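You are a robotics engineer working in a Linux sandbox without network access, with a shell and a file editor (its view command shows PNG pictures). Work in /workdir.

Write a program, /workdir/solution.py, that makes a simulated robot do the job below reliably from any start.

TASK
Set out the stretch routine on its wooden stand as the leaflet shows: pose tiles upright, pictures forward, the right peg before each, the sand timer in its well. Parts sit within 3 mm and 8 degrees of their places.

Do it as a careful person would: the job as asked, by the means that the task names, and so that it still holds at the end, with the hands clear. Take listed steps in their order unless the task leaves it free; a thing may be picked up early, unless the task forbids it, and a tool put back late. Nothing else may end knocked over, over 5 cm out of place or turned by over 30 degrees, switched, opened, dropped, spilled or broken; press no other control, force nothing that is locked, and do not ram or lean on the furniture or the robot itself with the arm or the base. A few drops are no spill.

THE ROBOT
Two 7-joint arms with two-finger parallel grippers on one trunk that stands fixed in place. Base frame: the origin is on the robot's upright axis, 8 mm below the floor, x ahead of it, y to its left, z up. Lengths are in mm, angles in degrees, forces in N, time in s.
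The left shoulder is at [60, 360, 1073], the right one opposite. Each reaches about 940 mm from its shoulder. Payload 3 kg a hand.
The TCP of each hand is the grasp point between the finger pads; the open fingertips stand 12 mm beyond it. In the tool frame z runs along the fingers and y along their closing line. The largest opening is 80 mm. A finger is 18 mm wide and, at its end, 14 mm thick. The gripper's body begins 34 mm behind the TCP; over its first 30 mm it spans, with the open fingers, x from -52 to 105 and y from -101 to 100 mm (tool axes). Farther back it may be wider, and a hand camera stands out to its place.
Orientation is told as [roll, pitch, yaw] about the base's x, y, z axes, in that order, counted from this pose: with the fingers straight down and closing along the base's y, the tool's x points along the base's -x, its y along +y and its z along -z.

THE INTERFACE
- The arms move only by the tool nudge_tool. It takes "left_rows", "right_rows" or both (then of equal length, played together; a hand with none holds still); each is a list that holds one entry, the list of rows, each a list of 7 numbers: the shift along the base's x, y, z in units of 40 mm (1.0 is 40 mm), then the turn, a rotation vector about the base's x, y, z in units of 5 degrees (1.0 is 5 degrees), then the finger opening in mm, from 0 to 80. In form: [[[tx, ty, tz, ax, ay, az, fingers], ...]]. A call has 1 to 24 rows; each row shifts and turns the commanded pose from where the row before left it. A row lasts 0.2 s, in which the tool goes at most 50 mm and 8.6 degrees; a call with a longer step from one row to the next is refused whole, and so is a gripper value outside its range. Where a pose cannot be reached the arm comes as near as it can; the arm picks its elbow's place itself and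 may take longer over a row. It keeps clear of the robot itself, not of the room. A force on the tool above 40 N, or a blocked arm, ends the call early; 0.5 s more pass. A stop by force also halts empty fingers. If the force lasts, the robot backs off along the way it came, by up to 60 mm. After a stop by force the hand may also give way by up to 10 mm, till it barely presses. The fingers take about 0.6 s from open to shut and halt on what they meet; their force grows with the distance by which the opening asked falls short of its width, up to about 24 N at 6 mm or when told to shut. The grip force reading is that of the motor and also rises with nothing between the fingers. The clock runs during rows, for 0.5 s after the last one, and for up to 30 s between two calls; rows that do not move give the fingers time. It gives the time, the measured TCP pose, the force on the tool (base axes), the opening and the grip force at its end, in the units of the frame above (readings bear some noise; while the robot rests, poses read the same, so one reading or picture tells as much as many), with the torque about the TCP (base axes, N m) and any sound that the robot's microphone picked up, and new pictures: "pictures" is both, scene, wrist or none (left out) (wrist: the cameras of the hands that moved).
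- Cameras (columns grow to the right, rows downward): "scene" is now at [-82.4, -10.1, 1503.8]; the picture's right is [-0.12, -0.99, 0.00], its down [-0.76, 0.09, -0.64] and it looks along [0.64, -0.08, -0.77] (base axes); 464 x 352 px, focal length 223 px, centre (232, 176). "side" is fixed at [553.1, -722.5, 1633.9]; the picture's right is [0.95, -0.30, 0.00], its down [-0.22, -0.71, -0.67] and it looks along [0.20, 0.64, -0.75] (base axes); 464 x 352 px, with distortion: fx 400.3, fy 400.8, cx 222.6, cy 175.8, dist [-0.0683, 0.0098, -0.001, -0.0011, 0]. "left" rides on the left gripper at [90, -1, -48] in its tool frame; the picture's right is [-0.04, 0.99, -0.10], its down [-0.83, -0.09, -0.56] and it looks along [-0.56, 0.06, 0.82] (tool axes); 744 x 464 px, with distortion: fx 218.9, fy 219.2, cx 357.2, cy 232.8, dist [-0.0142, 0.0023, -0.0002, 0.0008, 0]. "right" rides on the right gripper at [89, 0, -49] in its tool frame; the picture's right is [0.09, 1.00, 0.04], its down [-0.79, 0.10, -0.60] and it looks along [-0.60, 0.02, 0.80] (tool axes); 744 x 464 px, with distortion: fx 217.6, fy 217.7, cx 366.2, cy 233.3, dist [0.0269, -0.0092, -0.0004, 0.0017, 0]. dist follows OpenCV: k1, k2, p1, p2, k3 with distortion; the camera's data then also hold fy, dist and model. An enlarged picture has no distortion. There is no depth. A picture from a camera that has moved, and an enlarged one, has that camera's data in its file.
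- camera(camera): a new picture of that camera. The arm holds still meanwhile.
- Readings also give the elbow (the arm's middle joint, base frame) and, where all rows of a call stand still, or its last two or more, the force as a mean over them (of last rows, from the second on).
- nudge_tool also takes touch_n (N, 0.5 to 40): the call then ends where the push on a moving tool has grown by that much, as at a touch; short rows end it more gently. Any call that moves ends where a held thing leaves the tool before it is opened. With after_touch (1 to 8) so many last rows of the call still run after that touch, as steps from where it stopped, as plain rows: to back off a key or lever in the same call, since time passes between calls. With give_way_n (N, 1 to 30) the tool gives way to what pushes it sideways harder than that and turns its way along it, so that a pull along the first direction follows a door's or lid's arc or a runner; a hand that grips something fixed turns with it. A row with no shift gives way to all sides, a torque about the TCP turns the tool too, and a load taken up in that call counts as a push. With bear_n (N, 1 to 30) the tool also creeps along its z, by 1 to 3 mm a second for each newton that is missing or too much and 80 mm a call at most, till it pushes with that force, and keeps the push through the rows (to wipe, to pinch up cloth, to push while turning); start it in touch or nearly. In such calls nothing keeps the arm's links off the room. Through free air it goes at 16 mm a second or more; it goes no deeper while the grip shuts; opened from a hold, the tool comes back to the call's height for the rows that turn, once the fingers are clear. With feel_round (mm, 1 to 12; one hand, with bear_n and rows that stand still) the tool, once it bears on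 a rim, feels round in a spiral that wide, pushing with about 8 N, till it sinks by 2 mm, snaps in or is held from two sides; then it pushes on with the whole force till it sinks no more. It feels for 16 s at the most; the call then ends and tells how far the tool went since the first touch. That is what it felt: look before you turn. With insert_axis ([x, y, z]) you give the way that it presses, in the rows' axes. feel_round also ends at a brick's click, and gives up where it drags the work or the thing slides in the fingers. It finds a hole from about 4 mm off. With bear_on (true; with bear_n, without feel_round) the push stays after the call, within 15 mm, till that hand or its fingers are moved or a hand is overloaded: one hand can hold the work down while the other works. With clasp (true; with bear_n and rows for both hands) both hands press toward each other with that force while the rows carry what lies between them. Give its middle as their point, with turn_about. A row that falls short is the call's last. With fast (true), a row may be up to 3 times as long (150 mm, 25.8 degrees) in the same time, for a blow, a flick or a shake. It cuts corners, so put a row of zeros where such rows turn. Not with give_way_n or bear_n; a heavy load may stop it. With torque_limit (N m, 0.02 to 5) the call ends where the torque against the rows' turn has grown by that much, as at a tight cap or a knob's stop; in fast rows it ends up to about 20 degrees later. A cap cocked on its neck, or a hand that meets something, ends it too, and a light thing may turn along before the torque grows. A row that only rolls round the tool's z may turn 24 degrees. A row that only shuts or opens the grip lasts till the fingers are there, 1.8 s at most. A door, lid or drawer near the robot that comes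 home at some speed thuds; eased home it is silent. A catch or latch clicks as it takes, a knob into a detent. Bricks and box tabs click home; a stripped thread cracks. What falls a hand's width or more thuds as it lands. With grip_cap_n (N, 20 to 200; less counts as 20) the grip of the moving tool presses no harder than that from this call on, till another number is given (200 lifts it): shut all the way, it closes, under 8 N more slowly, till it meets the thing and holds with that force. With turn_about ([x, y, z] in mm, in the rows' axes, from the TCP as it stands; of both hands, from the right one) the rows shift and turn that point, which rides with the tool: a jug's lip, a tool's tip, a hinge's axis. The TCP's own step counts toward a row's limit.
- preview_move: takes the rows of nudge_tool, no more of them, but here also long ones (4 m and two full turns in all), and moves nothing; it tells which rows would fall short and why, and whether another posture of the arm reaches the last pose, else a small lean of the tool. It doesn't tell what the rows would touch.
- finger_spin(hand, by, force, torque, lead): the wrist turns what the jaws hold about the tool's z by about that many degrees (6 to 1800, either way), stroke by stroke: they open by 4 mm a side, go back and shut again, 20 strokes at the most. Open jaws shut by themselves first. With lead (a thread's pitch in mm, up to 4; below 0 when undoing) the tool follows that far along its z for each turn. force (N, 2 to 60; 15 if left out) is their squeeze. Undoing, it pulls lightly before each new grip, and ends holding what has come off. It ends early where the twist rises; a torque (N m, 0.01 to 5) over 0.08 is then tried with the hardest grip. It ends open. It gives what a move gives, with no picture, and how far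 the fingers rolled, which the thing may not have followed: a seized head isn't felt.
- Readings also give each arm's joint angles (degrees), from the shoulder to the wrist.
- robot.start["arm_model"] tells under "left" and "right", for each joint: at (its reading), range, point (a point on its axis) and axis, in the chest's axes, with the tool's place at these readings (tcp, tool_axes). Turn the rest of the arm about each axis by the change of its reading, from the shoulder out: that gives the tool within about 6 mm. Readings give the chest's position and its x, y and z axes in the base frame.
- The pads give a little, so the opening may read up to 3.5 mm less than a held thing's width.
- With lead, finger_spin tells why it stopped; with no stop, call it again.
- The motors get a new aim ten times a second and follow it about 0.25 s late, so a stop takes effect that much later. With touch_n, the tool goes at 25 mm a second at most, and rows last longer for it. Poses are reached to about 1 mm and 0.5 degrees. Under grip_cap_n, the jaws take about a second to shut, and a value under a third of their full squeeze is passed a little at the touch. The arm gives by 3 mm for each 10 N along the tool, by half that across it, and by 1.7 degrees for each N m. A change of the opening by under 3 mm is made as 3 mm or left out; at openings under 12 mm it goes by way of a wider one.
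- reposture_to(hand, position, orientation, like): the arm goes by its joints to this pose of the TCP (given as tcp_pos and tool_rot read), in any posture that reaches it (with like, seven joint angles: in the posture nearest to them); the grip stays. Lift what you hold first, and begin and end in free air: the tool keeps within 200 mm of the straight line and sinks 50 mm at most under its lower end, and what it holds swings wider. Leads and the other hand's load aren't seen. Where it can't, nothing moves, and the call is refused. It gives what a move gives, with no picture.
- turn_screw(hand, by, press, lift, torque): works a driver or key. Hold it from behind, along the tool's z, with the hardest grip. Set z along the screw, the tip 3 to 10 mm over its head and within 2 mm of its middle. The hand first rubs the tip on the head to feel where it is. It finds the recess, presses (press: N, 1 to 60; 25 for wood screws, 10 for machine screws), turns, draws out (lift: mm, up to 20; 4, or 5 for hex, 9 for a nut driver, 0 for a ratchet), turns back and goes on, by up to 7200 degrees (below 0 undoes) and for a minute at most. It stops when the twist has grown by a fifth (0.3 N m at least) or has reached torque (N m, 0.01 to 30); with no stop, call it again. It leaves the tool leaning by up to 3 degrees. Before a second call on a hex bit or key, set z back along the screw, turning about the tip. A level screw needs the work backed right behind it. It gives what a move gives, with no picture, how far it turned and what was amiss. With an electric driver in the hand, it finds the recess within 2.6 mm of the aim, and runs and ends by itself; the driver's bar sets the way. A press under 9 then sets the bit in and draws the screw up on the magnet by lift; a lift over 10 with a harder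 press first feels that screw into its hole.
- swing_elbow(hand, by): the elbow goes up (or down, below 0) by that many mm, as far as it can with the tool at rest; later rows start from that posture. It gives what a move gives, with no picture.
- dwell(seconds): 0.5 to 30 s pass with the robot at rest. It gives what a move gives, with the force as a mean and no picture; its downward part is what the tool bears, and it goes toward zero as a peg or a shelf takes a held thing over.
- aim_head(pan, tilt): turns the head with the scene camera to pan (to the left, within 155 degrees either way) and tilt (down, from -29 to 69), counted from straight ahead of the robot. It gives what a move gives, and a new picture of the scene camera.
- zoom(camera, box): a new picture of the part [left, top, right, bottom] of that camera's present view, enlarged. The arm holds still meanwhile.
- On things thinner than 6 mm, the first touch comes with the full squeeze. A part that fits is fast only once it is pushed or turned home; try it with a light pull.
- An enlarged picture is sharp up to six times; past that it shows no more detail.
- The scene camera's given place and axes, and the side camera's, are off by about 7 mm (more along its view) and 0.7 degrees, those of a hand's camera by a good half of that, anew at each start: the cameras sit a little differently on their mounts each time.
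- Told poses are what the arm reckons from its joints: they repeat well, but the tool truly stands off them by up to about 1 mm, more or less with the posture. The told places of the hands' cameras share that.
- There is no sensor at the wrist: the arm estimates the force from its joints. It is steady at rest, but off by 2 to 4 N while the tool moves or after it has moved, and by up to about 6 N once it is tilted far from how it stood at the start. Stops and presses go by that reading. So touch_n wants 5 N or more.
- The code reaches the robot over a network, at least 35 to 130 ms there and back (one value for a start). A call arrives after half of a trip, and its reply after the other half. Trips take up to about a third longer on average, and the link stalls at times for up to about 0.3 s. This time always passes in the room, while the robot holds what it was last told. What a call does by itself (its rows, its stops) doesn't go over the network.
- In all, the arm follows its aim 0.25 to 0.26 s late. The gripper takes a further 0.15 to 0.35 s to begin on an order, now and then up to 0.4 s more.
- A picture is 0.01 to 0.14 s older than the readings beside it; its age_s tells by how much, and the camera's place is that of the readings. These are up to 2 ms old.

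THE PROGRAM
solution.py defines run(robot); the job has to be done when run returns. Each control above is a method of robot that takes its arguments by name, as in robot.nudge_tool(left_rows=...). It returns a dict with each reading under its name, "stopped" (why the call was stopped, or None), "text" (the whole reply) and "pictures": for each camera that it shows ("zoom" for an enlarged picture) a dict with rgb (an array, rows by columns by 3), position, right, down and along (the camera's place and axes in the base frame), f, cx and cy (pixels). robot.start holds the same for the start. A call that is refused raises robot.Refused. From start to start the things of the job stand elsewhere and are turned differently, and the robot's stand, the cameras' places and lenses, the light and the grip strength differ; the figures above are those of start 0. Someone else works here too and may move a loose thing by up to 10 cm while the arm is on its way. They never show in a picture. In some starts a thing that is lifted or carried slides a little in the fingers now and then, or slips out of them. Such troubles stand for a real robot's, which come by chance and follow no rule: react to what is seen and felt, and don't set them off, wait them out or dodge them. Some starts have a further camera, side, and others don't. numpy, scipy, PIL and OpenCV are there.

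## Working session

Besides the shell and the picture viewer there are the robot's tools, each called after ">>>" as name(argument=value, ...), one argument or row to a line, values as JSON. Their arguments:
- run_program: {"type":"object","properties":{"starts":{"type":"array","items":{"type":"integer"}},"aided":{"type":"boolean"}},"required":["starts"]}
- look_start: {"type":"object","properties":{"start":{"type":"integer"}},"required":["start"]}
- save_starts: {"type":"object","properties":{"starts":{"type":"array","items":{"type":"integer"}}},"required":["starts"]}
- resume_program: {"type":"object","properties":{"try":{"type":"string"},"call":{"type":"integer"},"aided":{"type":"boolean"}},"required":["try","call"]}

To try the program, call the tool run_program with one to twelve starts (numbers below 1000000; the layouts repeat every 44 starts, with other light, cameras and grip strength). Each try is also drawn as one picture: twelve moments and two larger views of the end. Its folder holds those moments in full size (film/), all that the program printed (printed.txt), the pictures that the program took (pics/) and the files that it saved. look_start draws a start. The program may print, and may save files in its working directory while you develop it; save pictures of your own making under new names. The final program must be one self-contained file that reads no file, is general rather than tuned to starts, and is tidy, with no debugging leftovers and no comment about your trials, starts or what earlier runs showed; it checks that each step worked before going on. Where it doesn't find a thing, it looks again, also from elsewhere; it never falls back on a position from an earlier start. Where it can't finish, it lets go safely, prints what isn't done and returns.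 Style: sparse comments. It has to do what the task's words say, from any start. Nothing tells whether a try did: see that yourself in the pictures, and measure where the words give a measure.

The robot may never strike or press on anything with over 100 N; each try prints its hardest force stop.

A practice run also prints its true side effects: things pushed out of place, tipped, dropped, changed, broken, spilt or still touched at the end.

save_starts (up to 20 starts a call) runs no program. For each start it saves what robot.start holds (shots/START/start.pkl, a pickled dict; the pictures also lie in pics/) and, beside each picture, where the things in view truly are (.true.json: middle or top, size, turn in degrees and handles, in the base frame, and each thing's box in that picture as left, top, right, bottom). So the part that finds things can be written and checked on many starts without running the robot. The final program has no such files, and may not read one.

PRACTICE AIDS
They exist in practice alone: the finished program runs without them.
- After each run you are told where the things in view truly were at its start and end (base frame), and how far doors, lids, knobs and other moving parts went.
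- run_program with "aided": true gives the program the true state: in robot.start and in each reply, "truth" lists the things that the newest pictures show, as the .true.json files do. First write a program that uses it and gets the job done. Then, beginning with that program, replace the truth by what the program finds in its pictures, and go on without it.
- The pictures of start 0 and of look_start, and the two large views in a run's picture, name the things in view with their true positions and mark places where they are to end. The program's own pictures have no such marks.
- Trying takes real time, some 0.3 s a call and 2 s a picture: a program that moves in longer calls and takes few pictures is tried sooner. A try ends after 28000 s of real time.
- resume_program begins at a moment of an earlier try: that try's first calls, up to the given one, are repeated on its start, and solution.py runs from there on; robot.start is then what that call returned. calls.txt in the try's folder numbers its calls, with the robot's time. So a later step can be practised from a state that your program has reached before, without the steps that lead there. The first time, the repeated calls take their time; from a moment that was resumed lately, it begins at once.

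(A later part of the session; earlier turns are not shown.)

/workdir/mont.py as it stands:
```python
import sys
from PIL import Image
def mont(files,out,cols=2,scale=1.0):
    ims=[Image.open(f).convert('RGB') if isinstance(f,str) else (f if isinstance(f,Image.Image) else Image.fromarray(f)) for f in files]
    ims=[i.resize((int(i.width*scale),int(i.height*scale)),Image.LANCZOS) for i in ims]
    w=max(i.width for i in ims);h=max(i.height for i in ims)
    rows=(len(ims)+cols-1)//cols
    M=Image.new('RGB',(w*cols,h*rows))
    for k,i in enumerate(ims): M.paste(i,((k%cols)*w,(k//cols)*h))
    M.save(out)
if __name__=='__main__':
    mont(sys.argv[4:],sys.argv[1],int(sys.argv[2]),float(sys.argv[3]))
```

>>> run_program(
  starts=[0,1,2,3,4,5,6,7,8,9],
  aided=true,
)

```text
start 0: the program ran to its end; ended at 56 s after 33 calls; force stops 0; side effects: none; picture: runs/008_start0/film.png
truly, at the start (base frame, mm): cobra pose tile middle [714.0, 132.0, 856.0], turned -96.0 degrees; left twist pose tile middle [838.0, 119.0, 856.0], turned 84.0 degrees; right twist pose tile middle [776.0, 126.0, 856.0], turned 84.0 degrees; half plank pose tile middle [722.0, -375.0, 856.0], turned 84.0 degrees; child pose tile middle [784.0, -382.0, 856.0], turned 84.0 degrees; down dog pose tile middle [574.0, -362.0, 853.0], turned 91.0 degrees; tall kneeling pose tile middle [661.0, -369.0, 856.0], turned -96.0 degrees; side bend pose tile middle [653.0, 139.0, 856.0], turned 85.0 degrees; breath peg middle [625.0, -6.0, 838.0], turned -96.0 degrees; breath peg middle [616.0, -89.0, 838.0], turned -96.0 degrees; breath peg middle [603.0, -215.0, 838.0], turned -96.0 degrees; breath peg middle [669.0, 56.0, 823.0], turned 119.0 degrees; breath peg middle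 [607.0, -173.0, 838.0], turned 174.0 degrees; breath peg middle [616.0, -305.0, 834.0], turned 172.0 degrees; breath peg middle [621.0, -48.0, 838.0], turned -96.0 degrees; breath peg middle [612.0, -131.0, 838.0], turned 99.0 degrees
truly, at the end (base frame, mm): cobra pose tile middle [714.0, 132.0, 856.0], turned -96.0 degrees; left twist pose tile middle [838.0, 119.0, 856.0], turned 84.0 degrees; right twist pose tile middle [776.0, 126.0, 856.0], turned 84.0 degrees; half plank pose tile middle [722.0, -375.0, 856.0], turned 84.0 degrees; child pose tile middle [784.0, -382.0, 856.0], turned 84.0 degrees; down dog pose tile middle [574.0, -362.0, 853.0], turned 91.0 degrees; tall kneeling pose tile middle [661.0, -369.0, 856.0], turned -96.0 degrees; side bend pose tile middle [653.0, 139.0, 856.0], turned 85.0 degrees; breath peg middle [625.0, -6.0, 838.0], turned -96.0 degrees; breath peg middle [616.0, -89.0, 838.0], turned -96.0 degrees; breath peg middle [603.0, -215.0, 838.0], turned -96.0 degrees; breath peg middle [669.0, 56.0, 823.0], turned 119.0 degrees; breath peg middle [607.0, -173.0, 838.0], turned 174.0 degrees; breath peg middle [616.0, -305.0, 834.0], turned 172.0 degrees; breath peg middle [621.0, -48.0, 838.0], turned -96.0 degrees; breath peg middle [612.0, -131.0, 838.0], turned 99.0 degrees
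head [ 718.08857272 -122.51722213  811.63053706] -5.617419871955542
wrist [ 713.17528607 -121.23714482  814.6204201 ]
8 [ 39.9  52.8 -10.   59.6   0.7  54.9  28.7]
6 [ 29.6  36.9   2.2  89.5 -21.2  32.7 -49.8]
8 [  20.1   47.2   23.9   70.6  -26.    58.4 -138.5]
6 [ 43.2  46.1 -14.4  81.4 -74.3  15.1 -81.9]
8 [  23.7   26.6    4.3  107.5  -48.6   18.2 -116.8]
8 [  23.5   10.3   -1.5  131.   -61.5    9.7 -106.1]
7 [29.  36.8 -9.3 86.9 -2.3 43.4 30.3]
0 [ 17.5  22.8   0.5 112.6 -26.5  24.1 -42.9]
5 [   4.1   29.7   22.6   99.3  -22.5   46.3 -135.5]
0 [ 31.7  32.1 -12.8 101.2 -98.4  18.  -59.1]
0 [  12.8   11.7   -6.7  130.   -57.6    7.5 -111.3]
0 [ 10.5  -3.3 -12.9 147.6 -80.8   3.2 -96.3]
cal [ 718.30263198 -121.72405208  815.98909474] -5.946106679455934 [array([0.2, 2.5, 1.5]), array([ 7.7,  4.3, -3.5])]
real 38 in calls 37 cpu 1

start 1: the program ran to its end; ended at 56 s after 33 calls; force stops 0; side effects: none; picture: runs/008_start1/film.png
truly, at the start (base frame, mm): cobra pose tile middle [552.0, -267.0, 840.0], turned -96.0 degrees; left twist pose tile middle [786.0, 216.0, 840.0], turned 83.0 degrees; right twist pose tile middle [601.0, 234.0, 840.0], turned 86.0 degrees; half plank pose tile middle [663.0, 228.0, 840.0], turned -96.0 degrees; child pose tile middle [676.0, -279.0, 840.0], turned 84.0 degrees; down dog pose tile middle [614.0, -273.0, 840.0], turned 84.0 degrees; tall kneeling pose tile middle [724.0, 222.0, 840.0], turned -96.0 degrees; side bend pose tile middle [737.0, -285.0, 840.0], turned 84.0 degrees; breath peg middle [537.0, 117.0, 802.0], turned -81.0 degrees; breath peg middle [567.0, 6.0, 822.0], turned -132.0 degrees; breath peg middle [559.0, -78.0, 822.0], turned 0.0 degrees; breath peg middle [561.0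, 160.0, 818.0], turned -83.0 degrees; breath peg middle [550.0, -162.0, 822.0], turned 57.0 degrees; breath peg middle [554.0, -120.0, 822.0], turned -110.0 degrees; breath peg middle [571.0, 47.0, 822.0], turned -164.0 degrees; breath peg middle [563.0, -36.0, 822.0], turned 105.0 degrees
truly, at the end (base frame, mm): cobra pose tile middle [552.0, -267.0, 840.0], turned -96.0 degrees; left twist pose tile middle [786.0, 216.0, 840.0], turned 83.0 degrees; right twist pose tile middle [601.0, 234.0, 840.0], turned 86.0 degrees; half plank pose tile middle [663.0, 228.0, 840.0], turned -96.0 degrees; child pose tile middle [676.0, -279.0, 840.0], turned 84.0 degrees; down dog pose tile middle [614.0, -273.0, 840.0], turned 84.0 degrees; tall kneeling pose tile middle [724.0, 222.0, 840.0], turned -96.0 degrees; side bend pose tile middle [737.0, -285.0, 840.0], turned 84.0 degrees; breath peg middle [537.0, 117.0, 802.0], turned -81.0 degrees; breath peg middle [567.0, 6.0, 822.0], turned -132.0 degrees; breath peg middle [559.0, -78.0, 822.0], turned 0.0 degrees; breath peg middle [561.0, 160.0, 818.0], turned -83.0 degrees; breath peg middle [550.0, -162.0, 822.0], turned 57.0 degrees; breath peg middle [554.0, -120.0, 822.0], turned -110.0 degrees; breath peg middle [571.0, 47.0, 822.0], turned -164.0 degrees; breath peg middle [563.0, -36.0, 822.0], turned 105.0 degrees
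head [658.03686634 -28.80340087 785.        ] -5.028220147580529
wrist [668.38939221 -30.38166541 800.67910985]
8 [37.  37.7 -8.2 90.2 -2.3 39.  27.8]
8 [ 23.2  24.6   2.6 112.6 -27.1  21.3 -46.2]
8 [   8.    31.9   27.4   99.6  -26.4   45.3 -136.5]
6 [  37.8   33.5  -10.8  100.1 -104.8   16.2  -55.8]
8 [  22.4   16.8   -2.7  124.5  -59.9    8.8 -107.8]
4 [ 22.1   2.2  -9.8 142.6 -82.5   4.  -91.7]
8 [ 29.5  37.3  -0.1  87.3 -12.2  43.6  42.5]
5 [ 19.   23.8   8.1 112.3 -37.2  27.1 -28.3]
8 [   5.3   33.4   31.5   98.4  -31.2   48.  -123.6]
6 [ 28.1  32.5   3.4 101.9 -97.4  30.3 -60.2]
4 [ 12.9  11.1   3.8 130.7 -69.   13.5 -94. ]
1 [ 10.5  -5.    0.4 150.1 -85.    8.9 -81.9]
cal [668.801711   -25.65300544 800.90667638] -5.429410416340881 [array([ 3.4, -1.3, -3.6]), array([-0.2,  2.4,  3.5])]
real 39 in calls 38 cpu 1

start 2: the program ran to its end; ended at 53 s after 33 calls; force stops 0; side effects: none; picture: runs/008_start2/film.png
truly, at the start (base frame, mm): cobra pose tile middle [812.0, 250.0, 845.0], turned -86.0 degrees; left twist pose tile middle [725.0, -262.0, 845.0], turned -86.0 degrees; right twist pose tile middle [787.0, -257.0, 845.0], turned 94.0 degrees; half plank pose tile middle [849.0, -253.0, 845.0], turned -86.0 degrees; child pose tile middle [688.0, 241.0, 845.0], turned -86.0 degrees; down dog pose tile middle [626.0, 236.0, 845.0], turned -86.0 degrees; tall kneeling pose tile middle [750.0, 245.0, 845.0], turned -86.0 degrees; side bend pose tile middle [663.0, -266.0, 845.0], turned 94.0 degrees; breath peg middle [625.0, 89.0, 827.0], turned 167.0 degrees; breath peg middle [637.0, -79.0, 827.0], turned -138.0 degrees; breath peg middle [640.0, -121.0, 827.0], turned -86.0 degrees; breath peg middle [605.0, 176.0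, 823.0], turned 134.0 degrees; breath peg middle [644.0, -163.0, 827.0], turned 5.0 degrees; breath peg middle [631.0, 5.0, 827.0], turned -66.0 degrees; breath peg middle [634.0, -37.0, 827.0], turned -152.0 degrees; breath peg middle [628.0, 47.0, 827.0], turned 116.0 degrees
truly, at the end (base frame, mm): cobra pose tile middle [812.0, 250.0, 845.0], turned -86.0 degrees; left twist pose tile middle [725.0, -262.0, 845.0], turned -86.0 degrees; right twist pose tile middle [787.0, -257.0, 845.0], turned 94.0 degrees; half plank pose tile middle [849.0, -253.0, 845.0], turned -86.0 degrees; child pose tile middle [688.0, 241.0, 845.0], turned -86.0 degrees; down dog pose tile middle [626.0, 236.0, 845.0], turned -86.0 degrees; tall kneeling pose tile middle [750.0, 245.0, 845.0], turned -86.0 degrees; side bend pose tile middle [663.0, -266.0, 845.0], turned 94.0 degrees; breath peg middle [625.0, 89.0, 827.0], turned 167.0 degrees; breath peg middle [637.0, -79.0, 827.0], turned -138.0 degrees; breath peg middle [640.0, -121.0, 827.0], turned -86.0 degrees; breath peg middle [605.0, 176.0, 823.0], turned 134.0 degrees; breath peg middle [644.0, -163.0, 827.0], turned 5.0 degrees; breath peg middle [631.0, 5.0, 827.0], turned -66.0 degrees; breath peg middle [634.0, -37.0, 827.0], turned -152.0 degrees; breath peg middle [628.0, 47.0, 827.0], turned 116.0 degrees
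head [734.06999897  -8.69568412 810.99160732] 4.353067967916624
wrist [734.25986386 -10.31544052 804.03901978]
8 [30.6 46.2 -6.3 70.9 -4.3 50.4 33.5]
8 [ 19.8  30.3   3.9 101.9 -28.4  28.2 -40.4]
8 [   7.4   39.7   27.2   86.2  -28.9   51.7 -131.4]
6 [ 33.1  39.5  -9.1  91.2 -88.5  20.6 -68.2]
8 [  16.8   21.2    2.8  116.5  -56.3   17.  -105.7]
4 [ 16.9   5.2  -2.4 138.1 -72.7  10.9 -91.9]
8 [33.6 51.6 -7.4 63.  -0.8 52.  26.2]
3 [ 23.4  33.6   2.6  97.2 -22.7  27.3 -50.8]
6 [  11.8   42.3   25.4   81.5  -27.    52.9 -138.9]
5 [ 39.   43.3 -16.   86.7 -85.1  11.9 -72.3]
2 [  11.3   22.4    3.9  116.8  -51.3    9.6 -121.5]
0 [  12.     8.4   -5.7  136.5  -69.2    0.6 -108.8]
cal [737.13087928  -8.24628703 805.56310251] 4.367596000008181 [array([ 3.4,  1.5, -3.4]), array([3.1, 0.5, 6.7])]
real 37 in calls 37 cpu 1

start 3: the program ran to its end; ended at 55 s after 33 calls; force stops 0; side effects: none; picture: runs/008_start3/film.png
truly, at the start (base frame, mm): cobra pose tile middle [824.0, -301.0, 841.0], turned 90.0 degrees; left twist pose tile middle [638.0, -301.0, 841.0], turned -90.0 degrees; right twist pose tile middle [640.0, 203.0, 841.0], turned -90.0 degrees; half plank pose tile middle [764.0, 203.0, 841.0], turned -90.0 degrees; child pose tile middle [826.0, 203.0, 841.0], turned -90.0 degrees; down dog pose tile middle [762.0, -301.0, 841.0], turned -90.0 degrees; tall kneeling pose tile middle [702.0, 203.0, 841.0], turned 90.0 degrees; side bend pose tile middle [700.0, -301.0, 841.0], turned 90.0 degrees; breath peg middle [627.0, 56.0, 823.0], turned -169.0 degrees; breath peg middle [627.0, -70.0, 823.0], turned 107.0 degrees; breath peg middle [626.0, -154.0, 823.0], turned 140.0 degrees; breath peg middle [618.0, 134.0, 819.0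], turned -149.0 degrees; breath peg middle [626.0, -112.0, 823.0], turned 128.0 degrees; breath peg middle [626.0, -196.0, 823.0], turned -94.0 degrees; breath peg middle [627.0, 14.0, 823.0], turned -90.0 degrees; breath peg middle [627.0, -28.0, 823.0], turned -65.0 degrees
truly, at the end (base frame, mm): cobra pose tile middle [824.0, -301.0, 841.0], turned 90.0 degrees; left twist pose tile middle [638.0, -301.0, 841.0], turned -90.0 degrees; right twist pose tile middle [640.0, 203.0, 841.0], turned -90.0 degrees; half plank pose tile middle [764.0, 203.0, 841.0], turned -90.0 degrees; child pose tile middle [826.0, 203.0, 841.0], turned -90.0 degrees; down dog pose tile middle [762.0, -301.0, 841.0], turned -90.0 degrees; tall kneeling pose tile middle [702.0, 203.0, 841.0], turned 90.0 degrees; side bend pose tile middle [700.0, -301.0, 841.0], turned 90.0 degrees; breath peg middle [627.0, 56.0, 823.0], turned -169.0 degrees; breath peg middle [627.0, -70.0, 823.0], turned 107.0 degrees; breath peg middle [626.0, -154.0, 823.0], turned 140.0 degrees; breath peg middle [618.0, 134.0, 819.0], turned -149.0 degrees; breath peg middle [626.0, -112.0, 823.0], turned 128.0 degrees; breath peg middle [626.0, -196.0, 823.0], turned -94.0 degrees; breath peg middle [627.0, 14.0, 823.0], turned -90.0 degrees; breath peg middle [627.0, -28.0, 823.0], turned -65.0 degrees
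head [727.012509   -64.71459603 785.        ] -0.22297124691579012
wrist [734.9166066  -44.15782368 798.50559838]
8 [32.1 53.7 -3.3 61.2 -5.9 52.4 33.1]
5 [ 19.5  34.1   6.9  97.  -29.3  29.1 -42.3]
4 [   9.    44.1   29.3   80.5  -31.2   54.3 -133.3]
5 [ 32.5  42.5  -6.5  87.  -88.4  19.3 -71.2]
8 [  14.9   24.8    6.9  112.3  -56.7   16.8 -108.7]
8 [ 15.3   9.    0.5 134.2 -73.3   9.6 -94.1]
8 [31.1 48.4 -6.8 69.1 -2.  49.5 28.3]
6 [ 19.9  31.8   3.7 100.8 -26.4  26.4 -45.6]
8 [   8.8   40.6   25.6   85.   -27.5   51.5 -136. ]
6 [ 35.1  41.1 -12.7  89.6 -91.5  15.4 -66.2]
7 [  11.    20.6    1.4  119.7  -55.9    9.  -114.6]
5 [ 12.4   6.8  -8.5 138.  -79.4   1.5 -96.8]
cal [731.24209968 -49.21142172 802.12620391] -0.12707835870667494 [array([-3. , -0.9, -7.9]), array([ 2.1,  0.7, -1. ])]
real 39 in calls 38 cpu 2

start 4: the program ran to its end; ended at 54 s after 33 calls; force stops 0; side effects: none; picture: runs/008_start4/film.png
truly, at the start (base frame, mm): cobra pose tile middle [811.0, -140.0, 843.0], turned 96.0 degrees; left twist pose tile middle [823.0, 367.0, 843.0], turned 96.0 degrees; right twist pose tile middle [638.0, 349.0, 843.0], turned 96.0 degrees; half plank pose tile middle [750.0, -147.0, 843.0], turned 96.0 degrees; child pose tile middle [688.0, -153.0, 843.0], turned -84.0 degrees; down dog pose tile middle [761.0, 361.0, 843.0], turned 96.0 degrees; tall kneeling pose tile middle [700.0, 355.0, 843.0], turned 96.0 degrees; side bend pose tile middle [873.0, -134.0, 843.0], turned -84.0 degrees; breath peg middle [640.0, 201.0, 825.0], turned 153.0 degrees; breath peg middle [636.0, 243.0, 825.0], turned -153.0 degrees; breath peg middle [661.0, -8.0, 825.0], turned 84.0 degrees; breath peg middle [649.0, 118.0, 825.0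], turned 60.0 degrees; breath peg middle [653.0, 76.0, 825.0], turned 31.0 degrees; breath peg middle [665.0, -49.0, 825.0], turned -40.0 degrees; breath peg middle [657.0, 34.0, 825.0], turned -162.0 degrees; breath peg middle [645.0, 159.0, 825.0], turned -53.0 degrees
truly, at the end (base frame, mm): cobra pose tile middle [811.0, -140.0, 843.0], turned 96.0 degrees; left twist pose tile middle [823.0, 367.0, 843.0], turned 96.0 degrees; right twist pose tile middle [638.0, 349.0, 843.0], turned 96.0 degrees; half plank pose tile middle [750.0, -147.0, 843.0], turned 96.0 degrees; child pose tile middle [688.0, -153.0, 843.0], turned -84.0 degrees; down dog pose tile middle [761.0, 361.0, 843.0], turned 96.0 degrees; tall kneeling pose tile middle [700.0, 355.0, 843.0], turned 96.0 degrees; side bend pose tile middle [873.0, -134.0, 843.0], turned -84.0 degrees; breath peg middle [640.0, 201.0, 825.0], turned 153.0 degrees; breath peg middle [636.0, 243.0, 825.0], turned -153.0 degrees; breath peg middle [661.0, -8.0, 825.0], turned 84.0 degrees; breath peg middle [649.0, 118.0, 825.0], turned 60.0 degrees; breath peg middle [653.0, 76.0, 825.0], turned 31.0 degrees; breath peg middle [665.0, -49.0, 825.0], turned -40.0 degrees; breath peg middle [657.0, 34.0, 825.0], turned -162.0 degrees; breath peg middle [645.0, 159.0, 825.0], turned -53.0 degrees
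head [770.77636695  89.38473751 785.        ] 6.83546393907878
wrist [747.97779921 108.81741282 810.        ]
7 [ 27.1  47.2 -12.7  74.2   3.9  46.   23.8]
6 [ 15.6  25.2  -2.4 110.2 -18.8  21.8 -55. ]
8 [   0.5   31.3   21.6   97.2  -21.2   45.9 -142.6]
6 [ 40.2  38.5 -31.4  96.1 -98.5   4.5 -54.4]
8 [  14.4   17.4   -7.3  123.6  -48.7    7.4 -119.7]
4 [  16.6    3.2  -18.   141.5  -74.4    1.5 -101.7]
6 [ 35.2  52.6   1.   59.4 -10.2  55.3  35.2]
4 [ 26.1  47.6  11.1  72.3 -29.8  41.3 -43.8]
5 [  21.8   56.    29.3   57.3  -32.7   65.2 -135. ]
6 [ 35.4  56.2   0.6  64.2 -72.2  26.  -91.4]
7 [  14.3   31.1   13.1  101.7  -53.4   21.6 -116. ]
3 [  11.8   14.3    8.8  126.4  -62.9   11.5 -106.6]
cal [754.67409982 107.84623828 803.53498984] 5.831453851588917 [array([ 0.9, -3.1,  7.1]), array([ 1.2, -0.7,  2.1])]
real 38 in calls 37 cpu 1

start 5: the program ran to its end; ended at 54 s after 33 calls; force stops 0; side effects: none; picture: runs/008_start5/film.png
truly, at the start (base frame, mm): cobra pose tile middle [784.0, -340.0, 840.0], turned -90.0 degrees; left twist pose tile middle [723.0, 165.0, 840.0], turned -90.0 degrees; right twist pose tile middle [847.0, 164.0, 840.0], turned 90.0 degrees; half plank pose tile middle [722.0, -339.0, 840.0], turned -90.0 degrees; child pose tile middle [846.0, -340.0, 840.0], turned -90.0 degrees; down dog pose tile middle [660.0, -339.0, 840.0], turned 91.0 degrees; tall kneeling pose tile middle [785.0, 164.0, 840.0], turned -90.0 degrees; side bend pose tile middle [661.0, 165.0, 840.0], turned 90.0 degrees; breath peg middle [649.0, 18.0, 822.0], turned 178.0 degrees; breath peg middle [649.0, -66.0, 822.0], turned -90.0 degrees; breath peg middle [648.0, -108.0, 822.0], turned 13.0 degrees; breath peg middle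 [682.0, 84.0, 818.0], turned 169.0 degrees; breath peg middle [648.0, -150.0, 822.0], turned -90.0 degrees; breath peg middle [684.0, -223.0, 808.0], turned 83.0 degrees; breath peg middle [649.0, -24.0, 822.0], turned -90.0 degrees; breath peg middle [648.0, -192.0, 822.0], turned -111.0 degrees
truly, at the end (base frame, mm): cobra pose tile middle [784.0, -340.0, 840.0], turned -90.0 degrees; left twist pose tile middle [723.0, 165.0, 840.0], turned -90.0 degrees; right twist pose tile middle [847.0, 164.0, 840.0], turned 90.0 degrees; half plank pose tile middle [722.0, -339.0, 840.0], turned -90.0 degrees; child pose tile middle [846.0, -340.0, 840.0], turned -90.0 degrees; down dog pose tile middle [660.0, -339.0, 840.0], turned 91.0 degrees; tall kneeling pose tile middle [785.0, 164.0, 840.0], turned -90.0 degrees; side bend pose tile middle [661.0, 165.0, 840.0], turned 90.0 degrees; breath peg middle [649.0, 18.0, 822.0], turned 178.0 degrees; breath peg middle [649.0, -66.0, 822.0], turned -90.0 degrees; breath peg middle [648.0, -108.0, 822.0], turned 13.0 degrees; breath peg middle [682.0, 84.0, 818.0], turned 169.0 degrees; breath peg middle [648.0, -150.0, 822.0], turned -90.0 degrees; breath peg middle [684.0, -223.0, 808.0], turned 83.0 degrees; breath peg middle [649.0, -24.0, 822.0], turned -90.0 degrees; breath peg middle [648.0, -192.0, 822.0], turned -111.0 degrees
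head [743.79435668 -75.84774079 810.8398426 ] -0.9822161773902045
wrist [749.18856471 -89.3951748  804.67494827]
8 [35.4 52.7 -8.5 60.1 -0.9 54.3 30.3]
8 [ 26.7  39.2   2.2  87.  -23.6  33.4 -45.1]
8 [  17.9   50.6   24.    66.2  -27.5   59.7 -135.4]
6 [ 37.3  48.5 -10.   77.9 -74.7  19.9 -81.6]
8 [  20.2   28.7    5.5  105.3  -51.6   20.4 -111.6]
6 [ 20.9  12.2  -0.4 129.1 -65.7  12.2 -98.4]
8 [27.6 46.5 -6.4 71.7 -2.  48.1 25.6]
8 [ 14.9  30.7   5.1 101.8 -25.2  26.  -50.2]
8 [   2.8   39.2   28.    87.5  -28.3   50.7 -138.8]
6 [ 31.7  40.  -13.7  90.6 -94.8  12.1 -64.8]
7 [   4.3   20.2    3.9  120.3  -52.7    7.5 -121.5]
3 [   4.3    6.6   -5.7  138.8  -70.9   -1.1 -109.4]
cal [753.35515108 -86.44988099 801.64515278] -0.1491769438427082 [array([ 4.6, -0.2,  0.7]), array([2.8, 2.3, 3.9])]
real 38 in calls 37 cpu 1

start 6: the program ran to its end; ended at 56 s after 33 calls; force stops 0; side effects: none; picture: runs/008_start6/film.png
truly, at the start (base frame, mm): cobra pose tile middle [687.0, 299.0, 850.0], turned 92.0 degrees; left twist pose tile middle [763.0, -203.0, 850.0], turned 92.0 degrees; right twist pose tile middle [825.0, -201.0, 850.0], turned -88.0 degrees; half plank pose tile middle [749.0, 301.0, 850.0], turned 92.0 degrees; child pose tile middle [887.0, -200.0, 850.0], turned -88.0 degrees; down dog pose tile middle [811.0, 302.0, 850.0], turned 92.0 degrees; tall kneeling pose tile middle [873.0, 304.0, 850.0], turned -88.0 degrees; side bend pose tile middle [701.0, -205.0, 850.0], turned 92.0 degrees; breath peg middle [679.0, 152.0, 832.0], turned -88.0 degrees; breath peg middle [705.0, 68.0, 828.0], turned 178.0 degrees; breath peg middle [685.0, -58.0, 832.0], turned -88.0 degrees; breath peg middle [716.0, 179.0, 817.0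], turned 93.0 degrees; breath peg middle [684.0, -16.0, 832.0], turned -88.0 degrees; breath peg middle [686.0, -100.0, 832.0], turned -88.0 degrees; breath peg middle [680.0, 110.0, 832.0], turned -88.0 degrees; breath peg middle [700.0, 26.0, 832.0], turned -124.0 degrees
truly, at the end (base frame, mm): cobra pose tile middle [687.0, 299.0, 850.0], turned 92.0 degrees; left twist pose tile middle [763.0, -203.0, 850.0], turned 92.0 degrees; right twist pose tile middle [825.0, -201.0, 850.0], turned -88.0 degrees; half plank pose tile middle [749.0, 301.0, 850.0], turned 92.0 degrees; child pose tile middle [887.0, -200.0, 850.0], turned -88.0 degrees; down dog pose tile middle [811.0, 302.0, 850.0], turned 92.0 degrees; tall kneeling pose tile middle [873.0, 304.0, 850.0], turned -88.0 degrees; side bend pose tile middle [701.0, -205.0, 850.0], turned 92.0 degrees; breath peg middle [679.0, 152.0, 832.0], turned -88.0 degrees; breath peg middle [705.0, 68.0, 828.0], turned 178.0 degrees; breath peg middle [685.0, -58.0, 832.0], turned -88.0 degrees; breath peg middle [716.0, 179.0, 817.0], turned 93.0 degrees; breath peg middle [684.0, -16.0, 832.0], turned -88.0 degrees; breath peg middle [686.0, -100.0, 832.0], turned -88.0 degrees; breath peg middle [680.0, 110.0, 832.0], turned -88.0 degrees; breath peg middle [700.0, 26.0, 832.0], turned -124.0 degrees
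head [790.10621818  61.92119675 814.31712838] 1.2442651805374205
wrist [786.97314484  47.86119379 812.21108512]
8 [23.4 52.9 -6.  58.9 -1.  54.4 22.1]
6 [ 12.8  34.5   5.5  94.5 -23.   29.  -53.4]
8 [   2.9   43.6   27.1   78.6  -27.8   54.5 -141.2]
6 [ 29.   43.7 -14.3  84.8 -84.   10.7 -75.8]
8 [   5.8   25.4    7.5  110.6  -49.5   14.7 -121.4]
7 [   5.    10.1    0.5  132.7  -62.7    5.1 -111.5]
4 [31.3 53.3 -0.8 58.2 -8.  55.8 32.5]
4 [ 22.   47.6   9.8  71.9 -27.5  40.9 -47.1]
8 [  17.1   55.2   28.2   58.1  -31.2   64.4 -137.3]
6 [ 31.3  56.   -1.5  64.6 -70.6  23.7 -92.9]
7 [   9.    31.5   13.1  101.1  -50.8   20.9 -120. ]
4 [   6.8   14.7    8.   125.9  -60.9   10.2 -110.3]
cal [786.75876753  49.5630253  811.03324439] 1.6987429450213793 [array([ 1.9, -2.2, -2.9]), array([4. , 2.3, 2.9])]
real 39 in calls 38 cpu 2

start 7: the program ran to its end; ended at 52 s after 33 calls; force stops 0; side effects: none; picture: runs/008_start7/film.png
truly, at the start (base frame, mm): cobra pose tile middle [732.0, -188.0, 856.0], turned 91.0 degrees; left twist pose tile middle [794.0, -187.0, 856.0], turned -89.0 degrees; right twist pose tile middle [856.0, -186.0, 856.0], turned 91.0 degrees; half plank pose tile middle [639.0, 313.0, 853.0], turned 91.0 degrees; child pose tile middle [849.0, 318.0, 856.0], turned -89.0 degrees; down dog pose tile middle [670.0, -188.0, 856.0], turned -89.0 degrees; tall kneeling pose tile middle [725.0, 316.0, 856.0], turned 91.0 degrees; side bend pose tile middle [787.0, 317.0, 856.0], turned -89.0 degrees; breath peg middle [655.0, 42.0, 838.0], turned -32.0 degrees; breath peg middle [653.0, 168.0, 838.0], turned 179.0 degrees; breath peg middle [656.0, -83.0, 838.0], turned -134.0 degrees; breath peg middle [639.0, 247.0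, 834.0], turned 64.0 degrees; breath peg middle [656.0, -42.0, 838.0], turned 169.0 degrees; breath peg middle [654.0, 126.0, 838.0], turned -22.0 degrees; breath peg middle [655.0, 0.0, 838.0], turned 45.0 degrees; breath peg middle [654.0, 84.0, 838.0], turned 149.0 degrees
truly, at the end (base frame, mm): cobra pose tile middle [732.0, -188.0, 856.0], turned 91.0 degrees; left twist pose tile middle [794.0, -187.0, 856.0], turned -89.0 degrees; right twist pose tile middle [856.0, -186.0, 856.0], turned 91.0 degrees; half plank pose tile middle [639.0, 313.0, 853.0], turned 91.0 degrees; child pose tile middle [849.0, 318.0, 856.0], turned -89.0 degrees; down dog pose tile middle [670.0, -188.0, 856.0], turned -89.0 degrees; tall kneeling pose tile middle [725.0, 316.0, 856.0], turned 91.0 degrees; side bend pose tile middle [787.0, 317.0, 856.0], turned -89.0 degrees; breath peg middle [655.0, 42.0, 838.0], turned -32.0 degrees; breath peg middle [653.0, 168.0, 838.0], turned 179.0 degrees; breath peg middle [656.0, -83.0, 838.0], turned -134.0 degrees; breath peg middle [639.0, 247.0, 834.0], turned 64.0 degrees; breath peg middle [656.0, -42.0, 838.0], turned 169.0 degrees; breath peg middle [654.0, 126.0, 838.0], turned -22.0 degrees; breath peg middle [655.0, 0.0, 838.0], turned 45.0 degrees; breath peg middle [654.0, 84.0, 838.0], turned 149.0 degrees
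head [747.34941451  65.5183755  808.45508608] 1.306069537866554
wrist [759.4479724   60.90230267 820.86236082]
7 [ 31.8  43.4 -15.1  77.9   5.9  46.   19.9]
5 [ 18.8  28.6  -1.9 102.9 -16.1  25.7 -58.2]
8 [   5.7   35.5   20.7   88.6  -21.2   50.2 -143.8]
6 [ 41.6  41.2 -30.7  92.  -84.3   3.3 -68.7]
8 [  11.4   20.     0.4  117.9  -43.6   10.8 -126.1]
8 [  11.4    5.3   -7.8  138.7  -59.5    2.5 -115.9]
8 [ 38.5  51.9 -10.1  59.8   0.4  55.7  31.3]
8 [ 29.7  42.2   1.2  79.2 -20.7  38.  -47.1]
8 [  22.5   53.    21.5   58.4  -25.4   64.  -136.8]
6 [ 38.6  51.7  -9.5  71.1 -66.   22.2 -90.5]
6 [  17.5   26.7    5.4  106.5  -47.1   19.2 -118.5]
4 [  17.2   10.3   -0.2  130.4  -59.6   10.4 -107.9]
cal [758.60188053  65.09411687 818.00246323] 0.7148879020312116 [array([-0.5, -1.8,  3.6]), array([-0. ,  1.1,  0.5])]
real 38 in calls 37 cpu 2

start 8: the program ran to its end; ended at 53 s after 33 calls; force stops 0; side effects: none; picture: runs/008_start8/film.png
truly, at the start (base frame, mm): cobra pose tile middle [764.0, -303.0, 842.0], turned -96.0 degrees; left twist pose tile middle [878.0, 192.0, 842.0], turned -96.0 degrees; right twist pose tile middle [887.0, -316.0, 842.0], turned -96.0 degrees; half plank pose tile middle [754.0, 205.0, 842.0], turned -96.0 degrees; child pose tile middle [826.0, -309.0, 842.0], turned -96.0 degrees; down dog pose tile middle [939.0, 186.0, 842.0], turned -96.0 degrees; tall kneeling pose tile middle [816.0, 198.0, 842.0], turned -96.0 degrees; side bend pose tile middle [702.0, -297.0, 842.0], turned -96.0 degrees; breath peg middle [727.0, 60.0, 824.0], turned -96.0 degrees; breath peg middle [719.0, -24.0, 824.0], turned -96.0 degrees; breath peg middle [706.0, -149.0, 824.0], turned -96.0 degrees; breath peg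 middle [772.0, 118.0, 820.0], turned 2.0 degrees; breath peg middle [710.0, -107.0, 824.0], turned -96.0 degrees; breath peg middle [701.0, -191.0, 824.0], turned -96.0 degrees; breath peg middle [723.0, 18.0, 824.0], turned -96.0 degrees; breath peg middle [714.0, -66.0, 824.0], turned -96.0 degrees
truly, at the end (base frame, mm): cobra pose tile middle [764.0, -303.0, 842.0], turned -96.0 degrees; left twist pose tile middle [878.0, 192.0, 842.0], turned -96.0 degrees; right twist pose tile middle [887.0, -316.0, 842.0], turned -96.0 degrees; half plank pose tile middle [754.0, 205.0, 842.0], turned -96.0 degrees; child pose tile middle [826.0, -309.0, 842.0], turned -96.0 degrees; down dog pose tile middle [939.0, 186.0, 842.0], turned -96.0 degrees; tall kneeling pose tile middle [816.0, 198.0, 842.0], turned -96.0 degrees; side bend pose tile middle [702.0, -297.0, 842.0], turned -96.0 degrees; breath peg middle [727.0, 60.0, 824.0], turned -96.0 degrees; breath peg middle [719.0, -24.0, 824.0], turned -96.0 degrees; breath peg middle [706.0, -149.0, 824.0], turned -96.0 degrees; breath peg middle [772.0, 118.0, 820.0], turned 2.0 degrees; breath peg middle [710.0, -107.0, 824.0], turned -96.0 degrees; breath peg middle [701.0, -191.0, 824.0], turned -96.0 degrees; breath peg middle [723.0, 18.0, 824.0], turned -96.0 degrees; breath peg middle [714.0, -66.0, 824.0], turned -96.0 degrees
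head [833.45392948 -49.8208311  785.        ] -5.243881881678782
wrist [816.84895424 -51.84548452 802.45508367]
5 [ 32.8  55.4 -11.8  59.5   5.6  51.9  19.2]
6 [ 22.1  49.5   2.1  70.2 -14.3  37.  -64. ]
8 [  15.5   54.2   21.2   59.6  -23.8   60.5 -149.4]
6 [  33.2   59.   -15.3   64.9  -53.1    8.9 -105.4]
8 [  11.7   38.     9.2   92.8  -39.9   18.5 -134.6]
8 [   9.4   21.6    3.5  119.3  -48.3    6.  -127.7]
5 [27.8 53.3 -6.9 59.8 -2.6 54.3 32.1]
3 [ 18.5  44.1   4.   78.9 -23.9  36.8 -46. ]
6 [  12.    54.9   24.2   58.7  -28.1   62.7 -136.6]
5 [ 28.6  53.5  -8.3  70.1 -69.8  21.4 -87.5]
1 [   7.1   29.     6.7  105.6  -50.2   18.1 -116.8]
0 [   7.6   13.2   -0.4  128.9  -64.5    8.6 -104.3]
cal [820.39230332 -55.59032698 803.02738207] -5.821566884128813 [array([-2.2,  1.2,  1.1]), array([ -1.9,   0.9, -11.8])]
real 36 in calls 35 cpu 2

start 9: the program ran to its end; ended at 54 s after 33 calls; force stops 0; side effects: none; picture: runs/008_start9/film.png
truly, at the start (base frame, mm): cobra pose tile middle [598.0, -235.0, 853.0], turned -94.0 degrees; left twist pose tile middle [698.0, 263.0, 853.0], turned -94.0 degrees; right twist pose tile middle [722.0, -244.0, 853.0], turned -94.0 degrees; half plank pose tile middle [574.0, 272.0, 853.0], turned -94.0 degrees; child pose tile middle [660.0, -240.0, 853.0], turned -94.0 degrees; down dog pose tile middle [760.0, 258.0, 853.0], turned -94.0 degrees; tall kneeling pose tile middle [636.0, 268.0, 853.0], turned -94.0 degrees; side bend pose tile middle [537.0, -230.0, 853.0], turned -94.0 degrees; breath peg middle [551.0, 126.0, 835.0], turned -94.0 degrees; breath peg middle [545.0, 43.0, 835.0], turned -94.0 degrees; breath peg middle [536.0, -83.0, 835.0], turned -94.0 degrees; breath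 peg middle [556.0, 210.0, 831.0], turned 163.0 degrees; breath peg middle [539.0, -41.0, 835.0], turned -94.0 degrees; breath peg middle [532.0, -125.0, 835.0], turned -94.0 degrees; breath peg middle [548.0, 85.0, 835.0], turned -94.0 degrees; breath peg middle [579.0, 0.0, 821.0], turned 84.0 degrees
truly, at the end (base frame, mm): cobra pose tile middle [598.0, -235.0, 853.0], turned -94.0 degrees; left twist pose tile middle [698.0, 263.0, 853.0], turned -94.0 degrees; right twist pose tile middle [722.0, -244.0, 853.0], turned -94.0 degrees; half plank pose tile middle [574.0, 272.0, 853.0], turned -94.0 degrees; child pose tile middle [660.0, -240.0, 853.0], turned -94.0 degrees; down dog pose tile middle [760.0, 258.0, 853.0], turned -94.0 degrees; tall kneeling pose tile middle [636.0, 268.0, 853.0], turned -94.0 degrees; side bend pose tile middle [537.0, -230.0, 853.0], turned -94.0 degrees; breath peg middle [551.0, 126.0, 835.0], turned -94.0 degrees; breath peg middle [545.0, 43.0, 835.0], turned -94.0 degrees; breath peg middle [536.0, -83.0, 835.0], turned -94.0 degrees; breath peg middle [556.0, 210.0, 831.0], turned 163.0 degrees; breath peg middle [539.0, -41.0, 835.0], turned -94.0 degrees; breath peg middle [532.0, -125.0, 835.0], turned -94.0 degrees; breath peg middle [548.0, 85.0, 835.0], turned -94.0 degrees; breath peg middle [579.0, 0.0, 821.0], turned 84.0 degrees
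head [653.70354012  25.46227834 810.29474343] -4.2889810289168695
wrist [650.07457248  14.55901704 814.27546635]
8 [27.1 30.  -0.9 98.7 -8.5 37.6 28.3]
6 [ 13.8  18.1   8.9 120.5 -30.6  20.2 -45.2]
8 [  -0.2   24.8   32.   109.4  -25.5   42.8 -137.6]
6 [ 2.600e+01  2.620e+01  1.000e-01  1.088e+02 -1.134e+02  1.980e+01
 -5.230e+01]
8 [  14.5   10.4    1.3  131.4  -62.2    8.  -108.4]
8 [ 10.8  -4.4  -4.1 149.1 -82.2   1.9 -95.8]
8 [40.1 38.2 -8.5 84.2 -5.6 46.2 41.2]
5 [ 30.8  23.3   0.5 110.7 -30.6  28.7 -30.2]
8 [  16.1   32.1   24.    95.6  -25.5   49.5 -124.4]
6 [ 41.1  32.5  -7.  100.6 -89.1  28.5 -63.2]
8 [ 26.5   9.5  -4.4 130.9 -62.   15.6 -96.5]
6 [ 24.6  -7.8  -6.4 151.4 -76.   13.4 -86.3]
cal [647.91600373  13.76295138 814.25362424] -4.230738584155823 [array([-0.4, -3.7, -4. ]), array([ 2.4,  0.9, -1.7])]
real 39 in calls 38 cpu 2
```

```bash
cd /workdir; cat > dev.py <<'EOF'
import pickle, glob, os, json, numpy as np, cv2
from PIL import Image
from mont import mont
np.set_printoptions(precision=2,suppress=True,linewidth=170)
def load(run):
    log=pickle.load(open(f'runs/{run}/log.pkl','rb')); pics=[]
    files=sorted(glob.glob(f'runs/{run}/pics/*.png'),key=lambda f:int(os.path.basename(f).split('_')[0]))
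    files=[f for f in files if not os.path.basename(f).startswith('000')]
    k=0
    for i,(name,kw,r,t) in enumerate(log):
        if i==0: continue
        for c,p in r.get('pictures',{}).items():
            p['file']=files[k]; k+=1; p['cam']=kw.get('camera',c); p['call']=i; p['reply']=r; p['zoom']=c=='zoom'
            pics.append(p)
    return log,pics
def rgb(p):
    if 'rgb' not in p: p['rgb']=np.array(Image.open(p['file']).convert('RGB'))
    return p
EOF
python3 -c "
from dev import *
ims=[]
for r,i in (('008_start0',12),('008_start0',15),('008_start2',15),('008_start8',15)):
    log,P=load(r); ims.append(rgb(P[i])['rgb'])
mont(ims,'tmp/c.png',2,1)
print([(l[0],round(l[3],1)) for l in log])
"
```

```text
[('start', 0), ('nudge_tool', 1.8), ('nudge_tool', 1.7), ('aim_head', 1.0), ('zoom', 0.2), ('zoom', 0.4), ('zoom', 0.2), ('zoom', 0.2), ('nudge_tool', 2.1), ('camera', 0.6), ('nudge_tool', 1.8), ('camera', 0.7), ('nudge_tool', 2.2), ('camera', 0.7), ('nudge_tool', 1.2), ('camera', 0.7), ('nudge_tool', 1.0), ('camera', 0.6), ('nudge_tool', 0.9), ('camera', 0.6), ('nudge_tool', 2.2), ('nudge_tool', 2.2), ('camera', 0.6), ('nudge_tool', 1.8), ('camera', 0.6), ('nudge_tool', 1.8), ('camera', 0.5), ('nudge_tool', 1.0), ('camera', 0.6), ('nudge_tool', 1.1), ('camera', 0.6), ('nudge_tool', 0.9), ('camera', 0.5), ('nudge_tool', 2.0)]
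```

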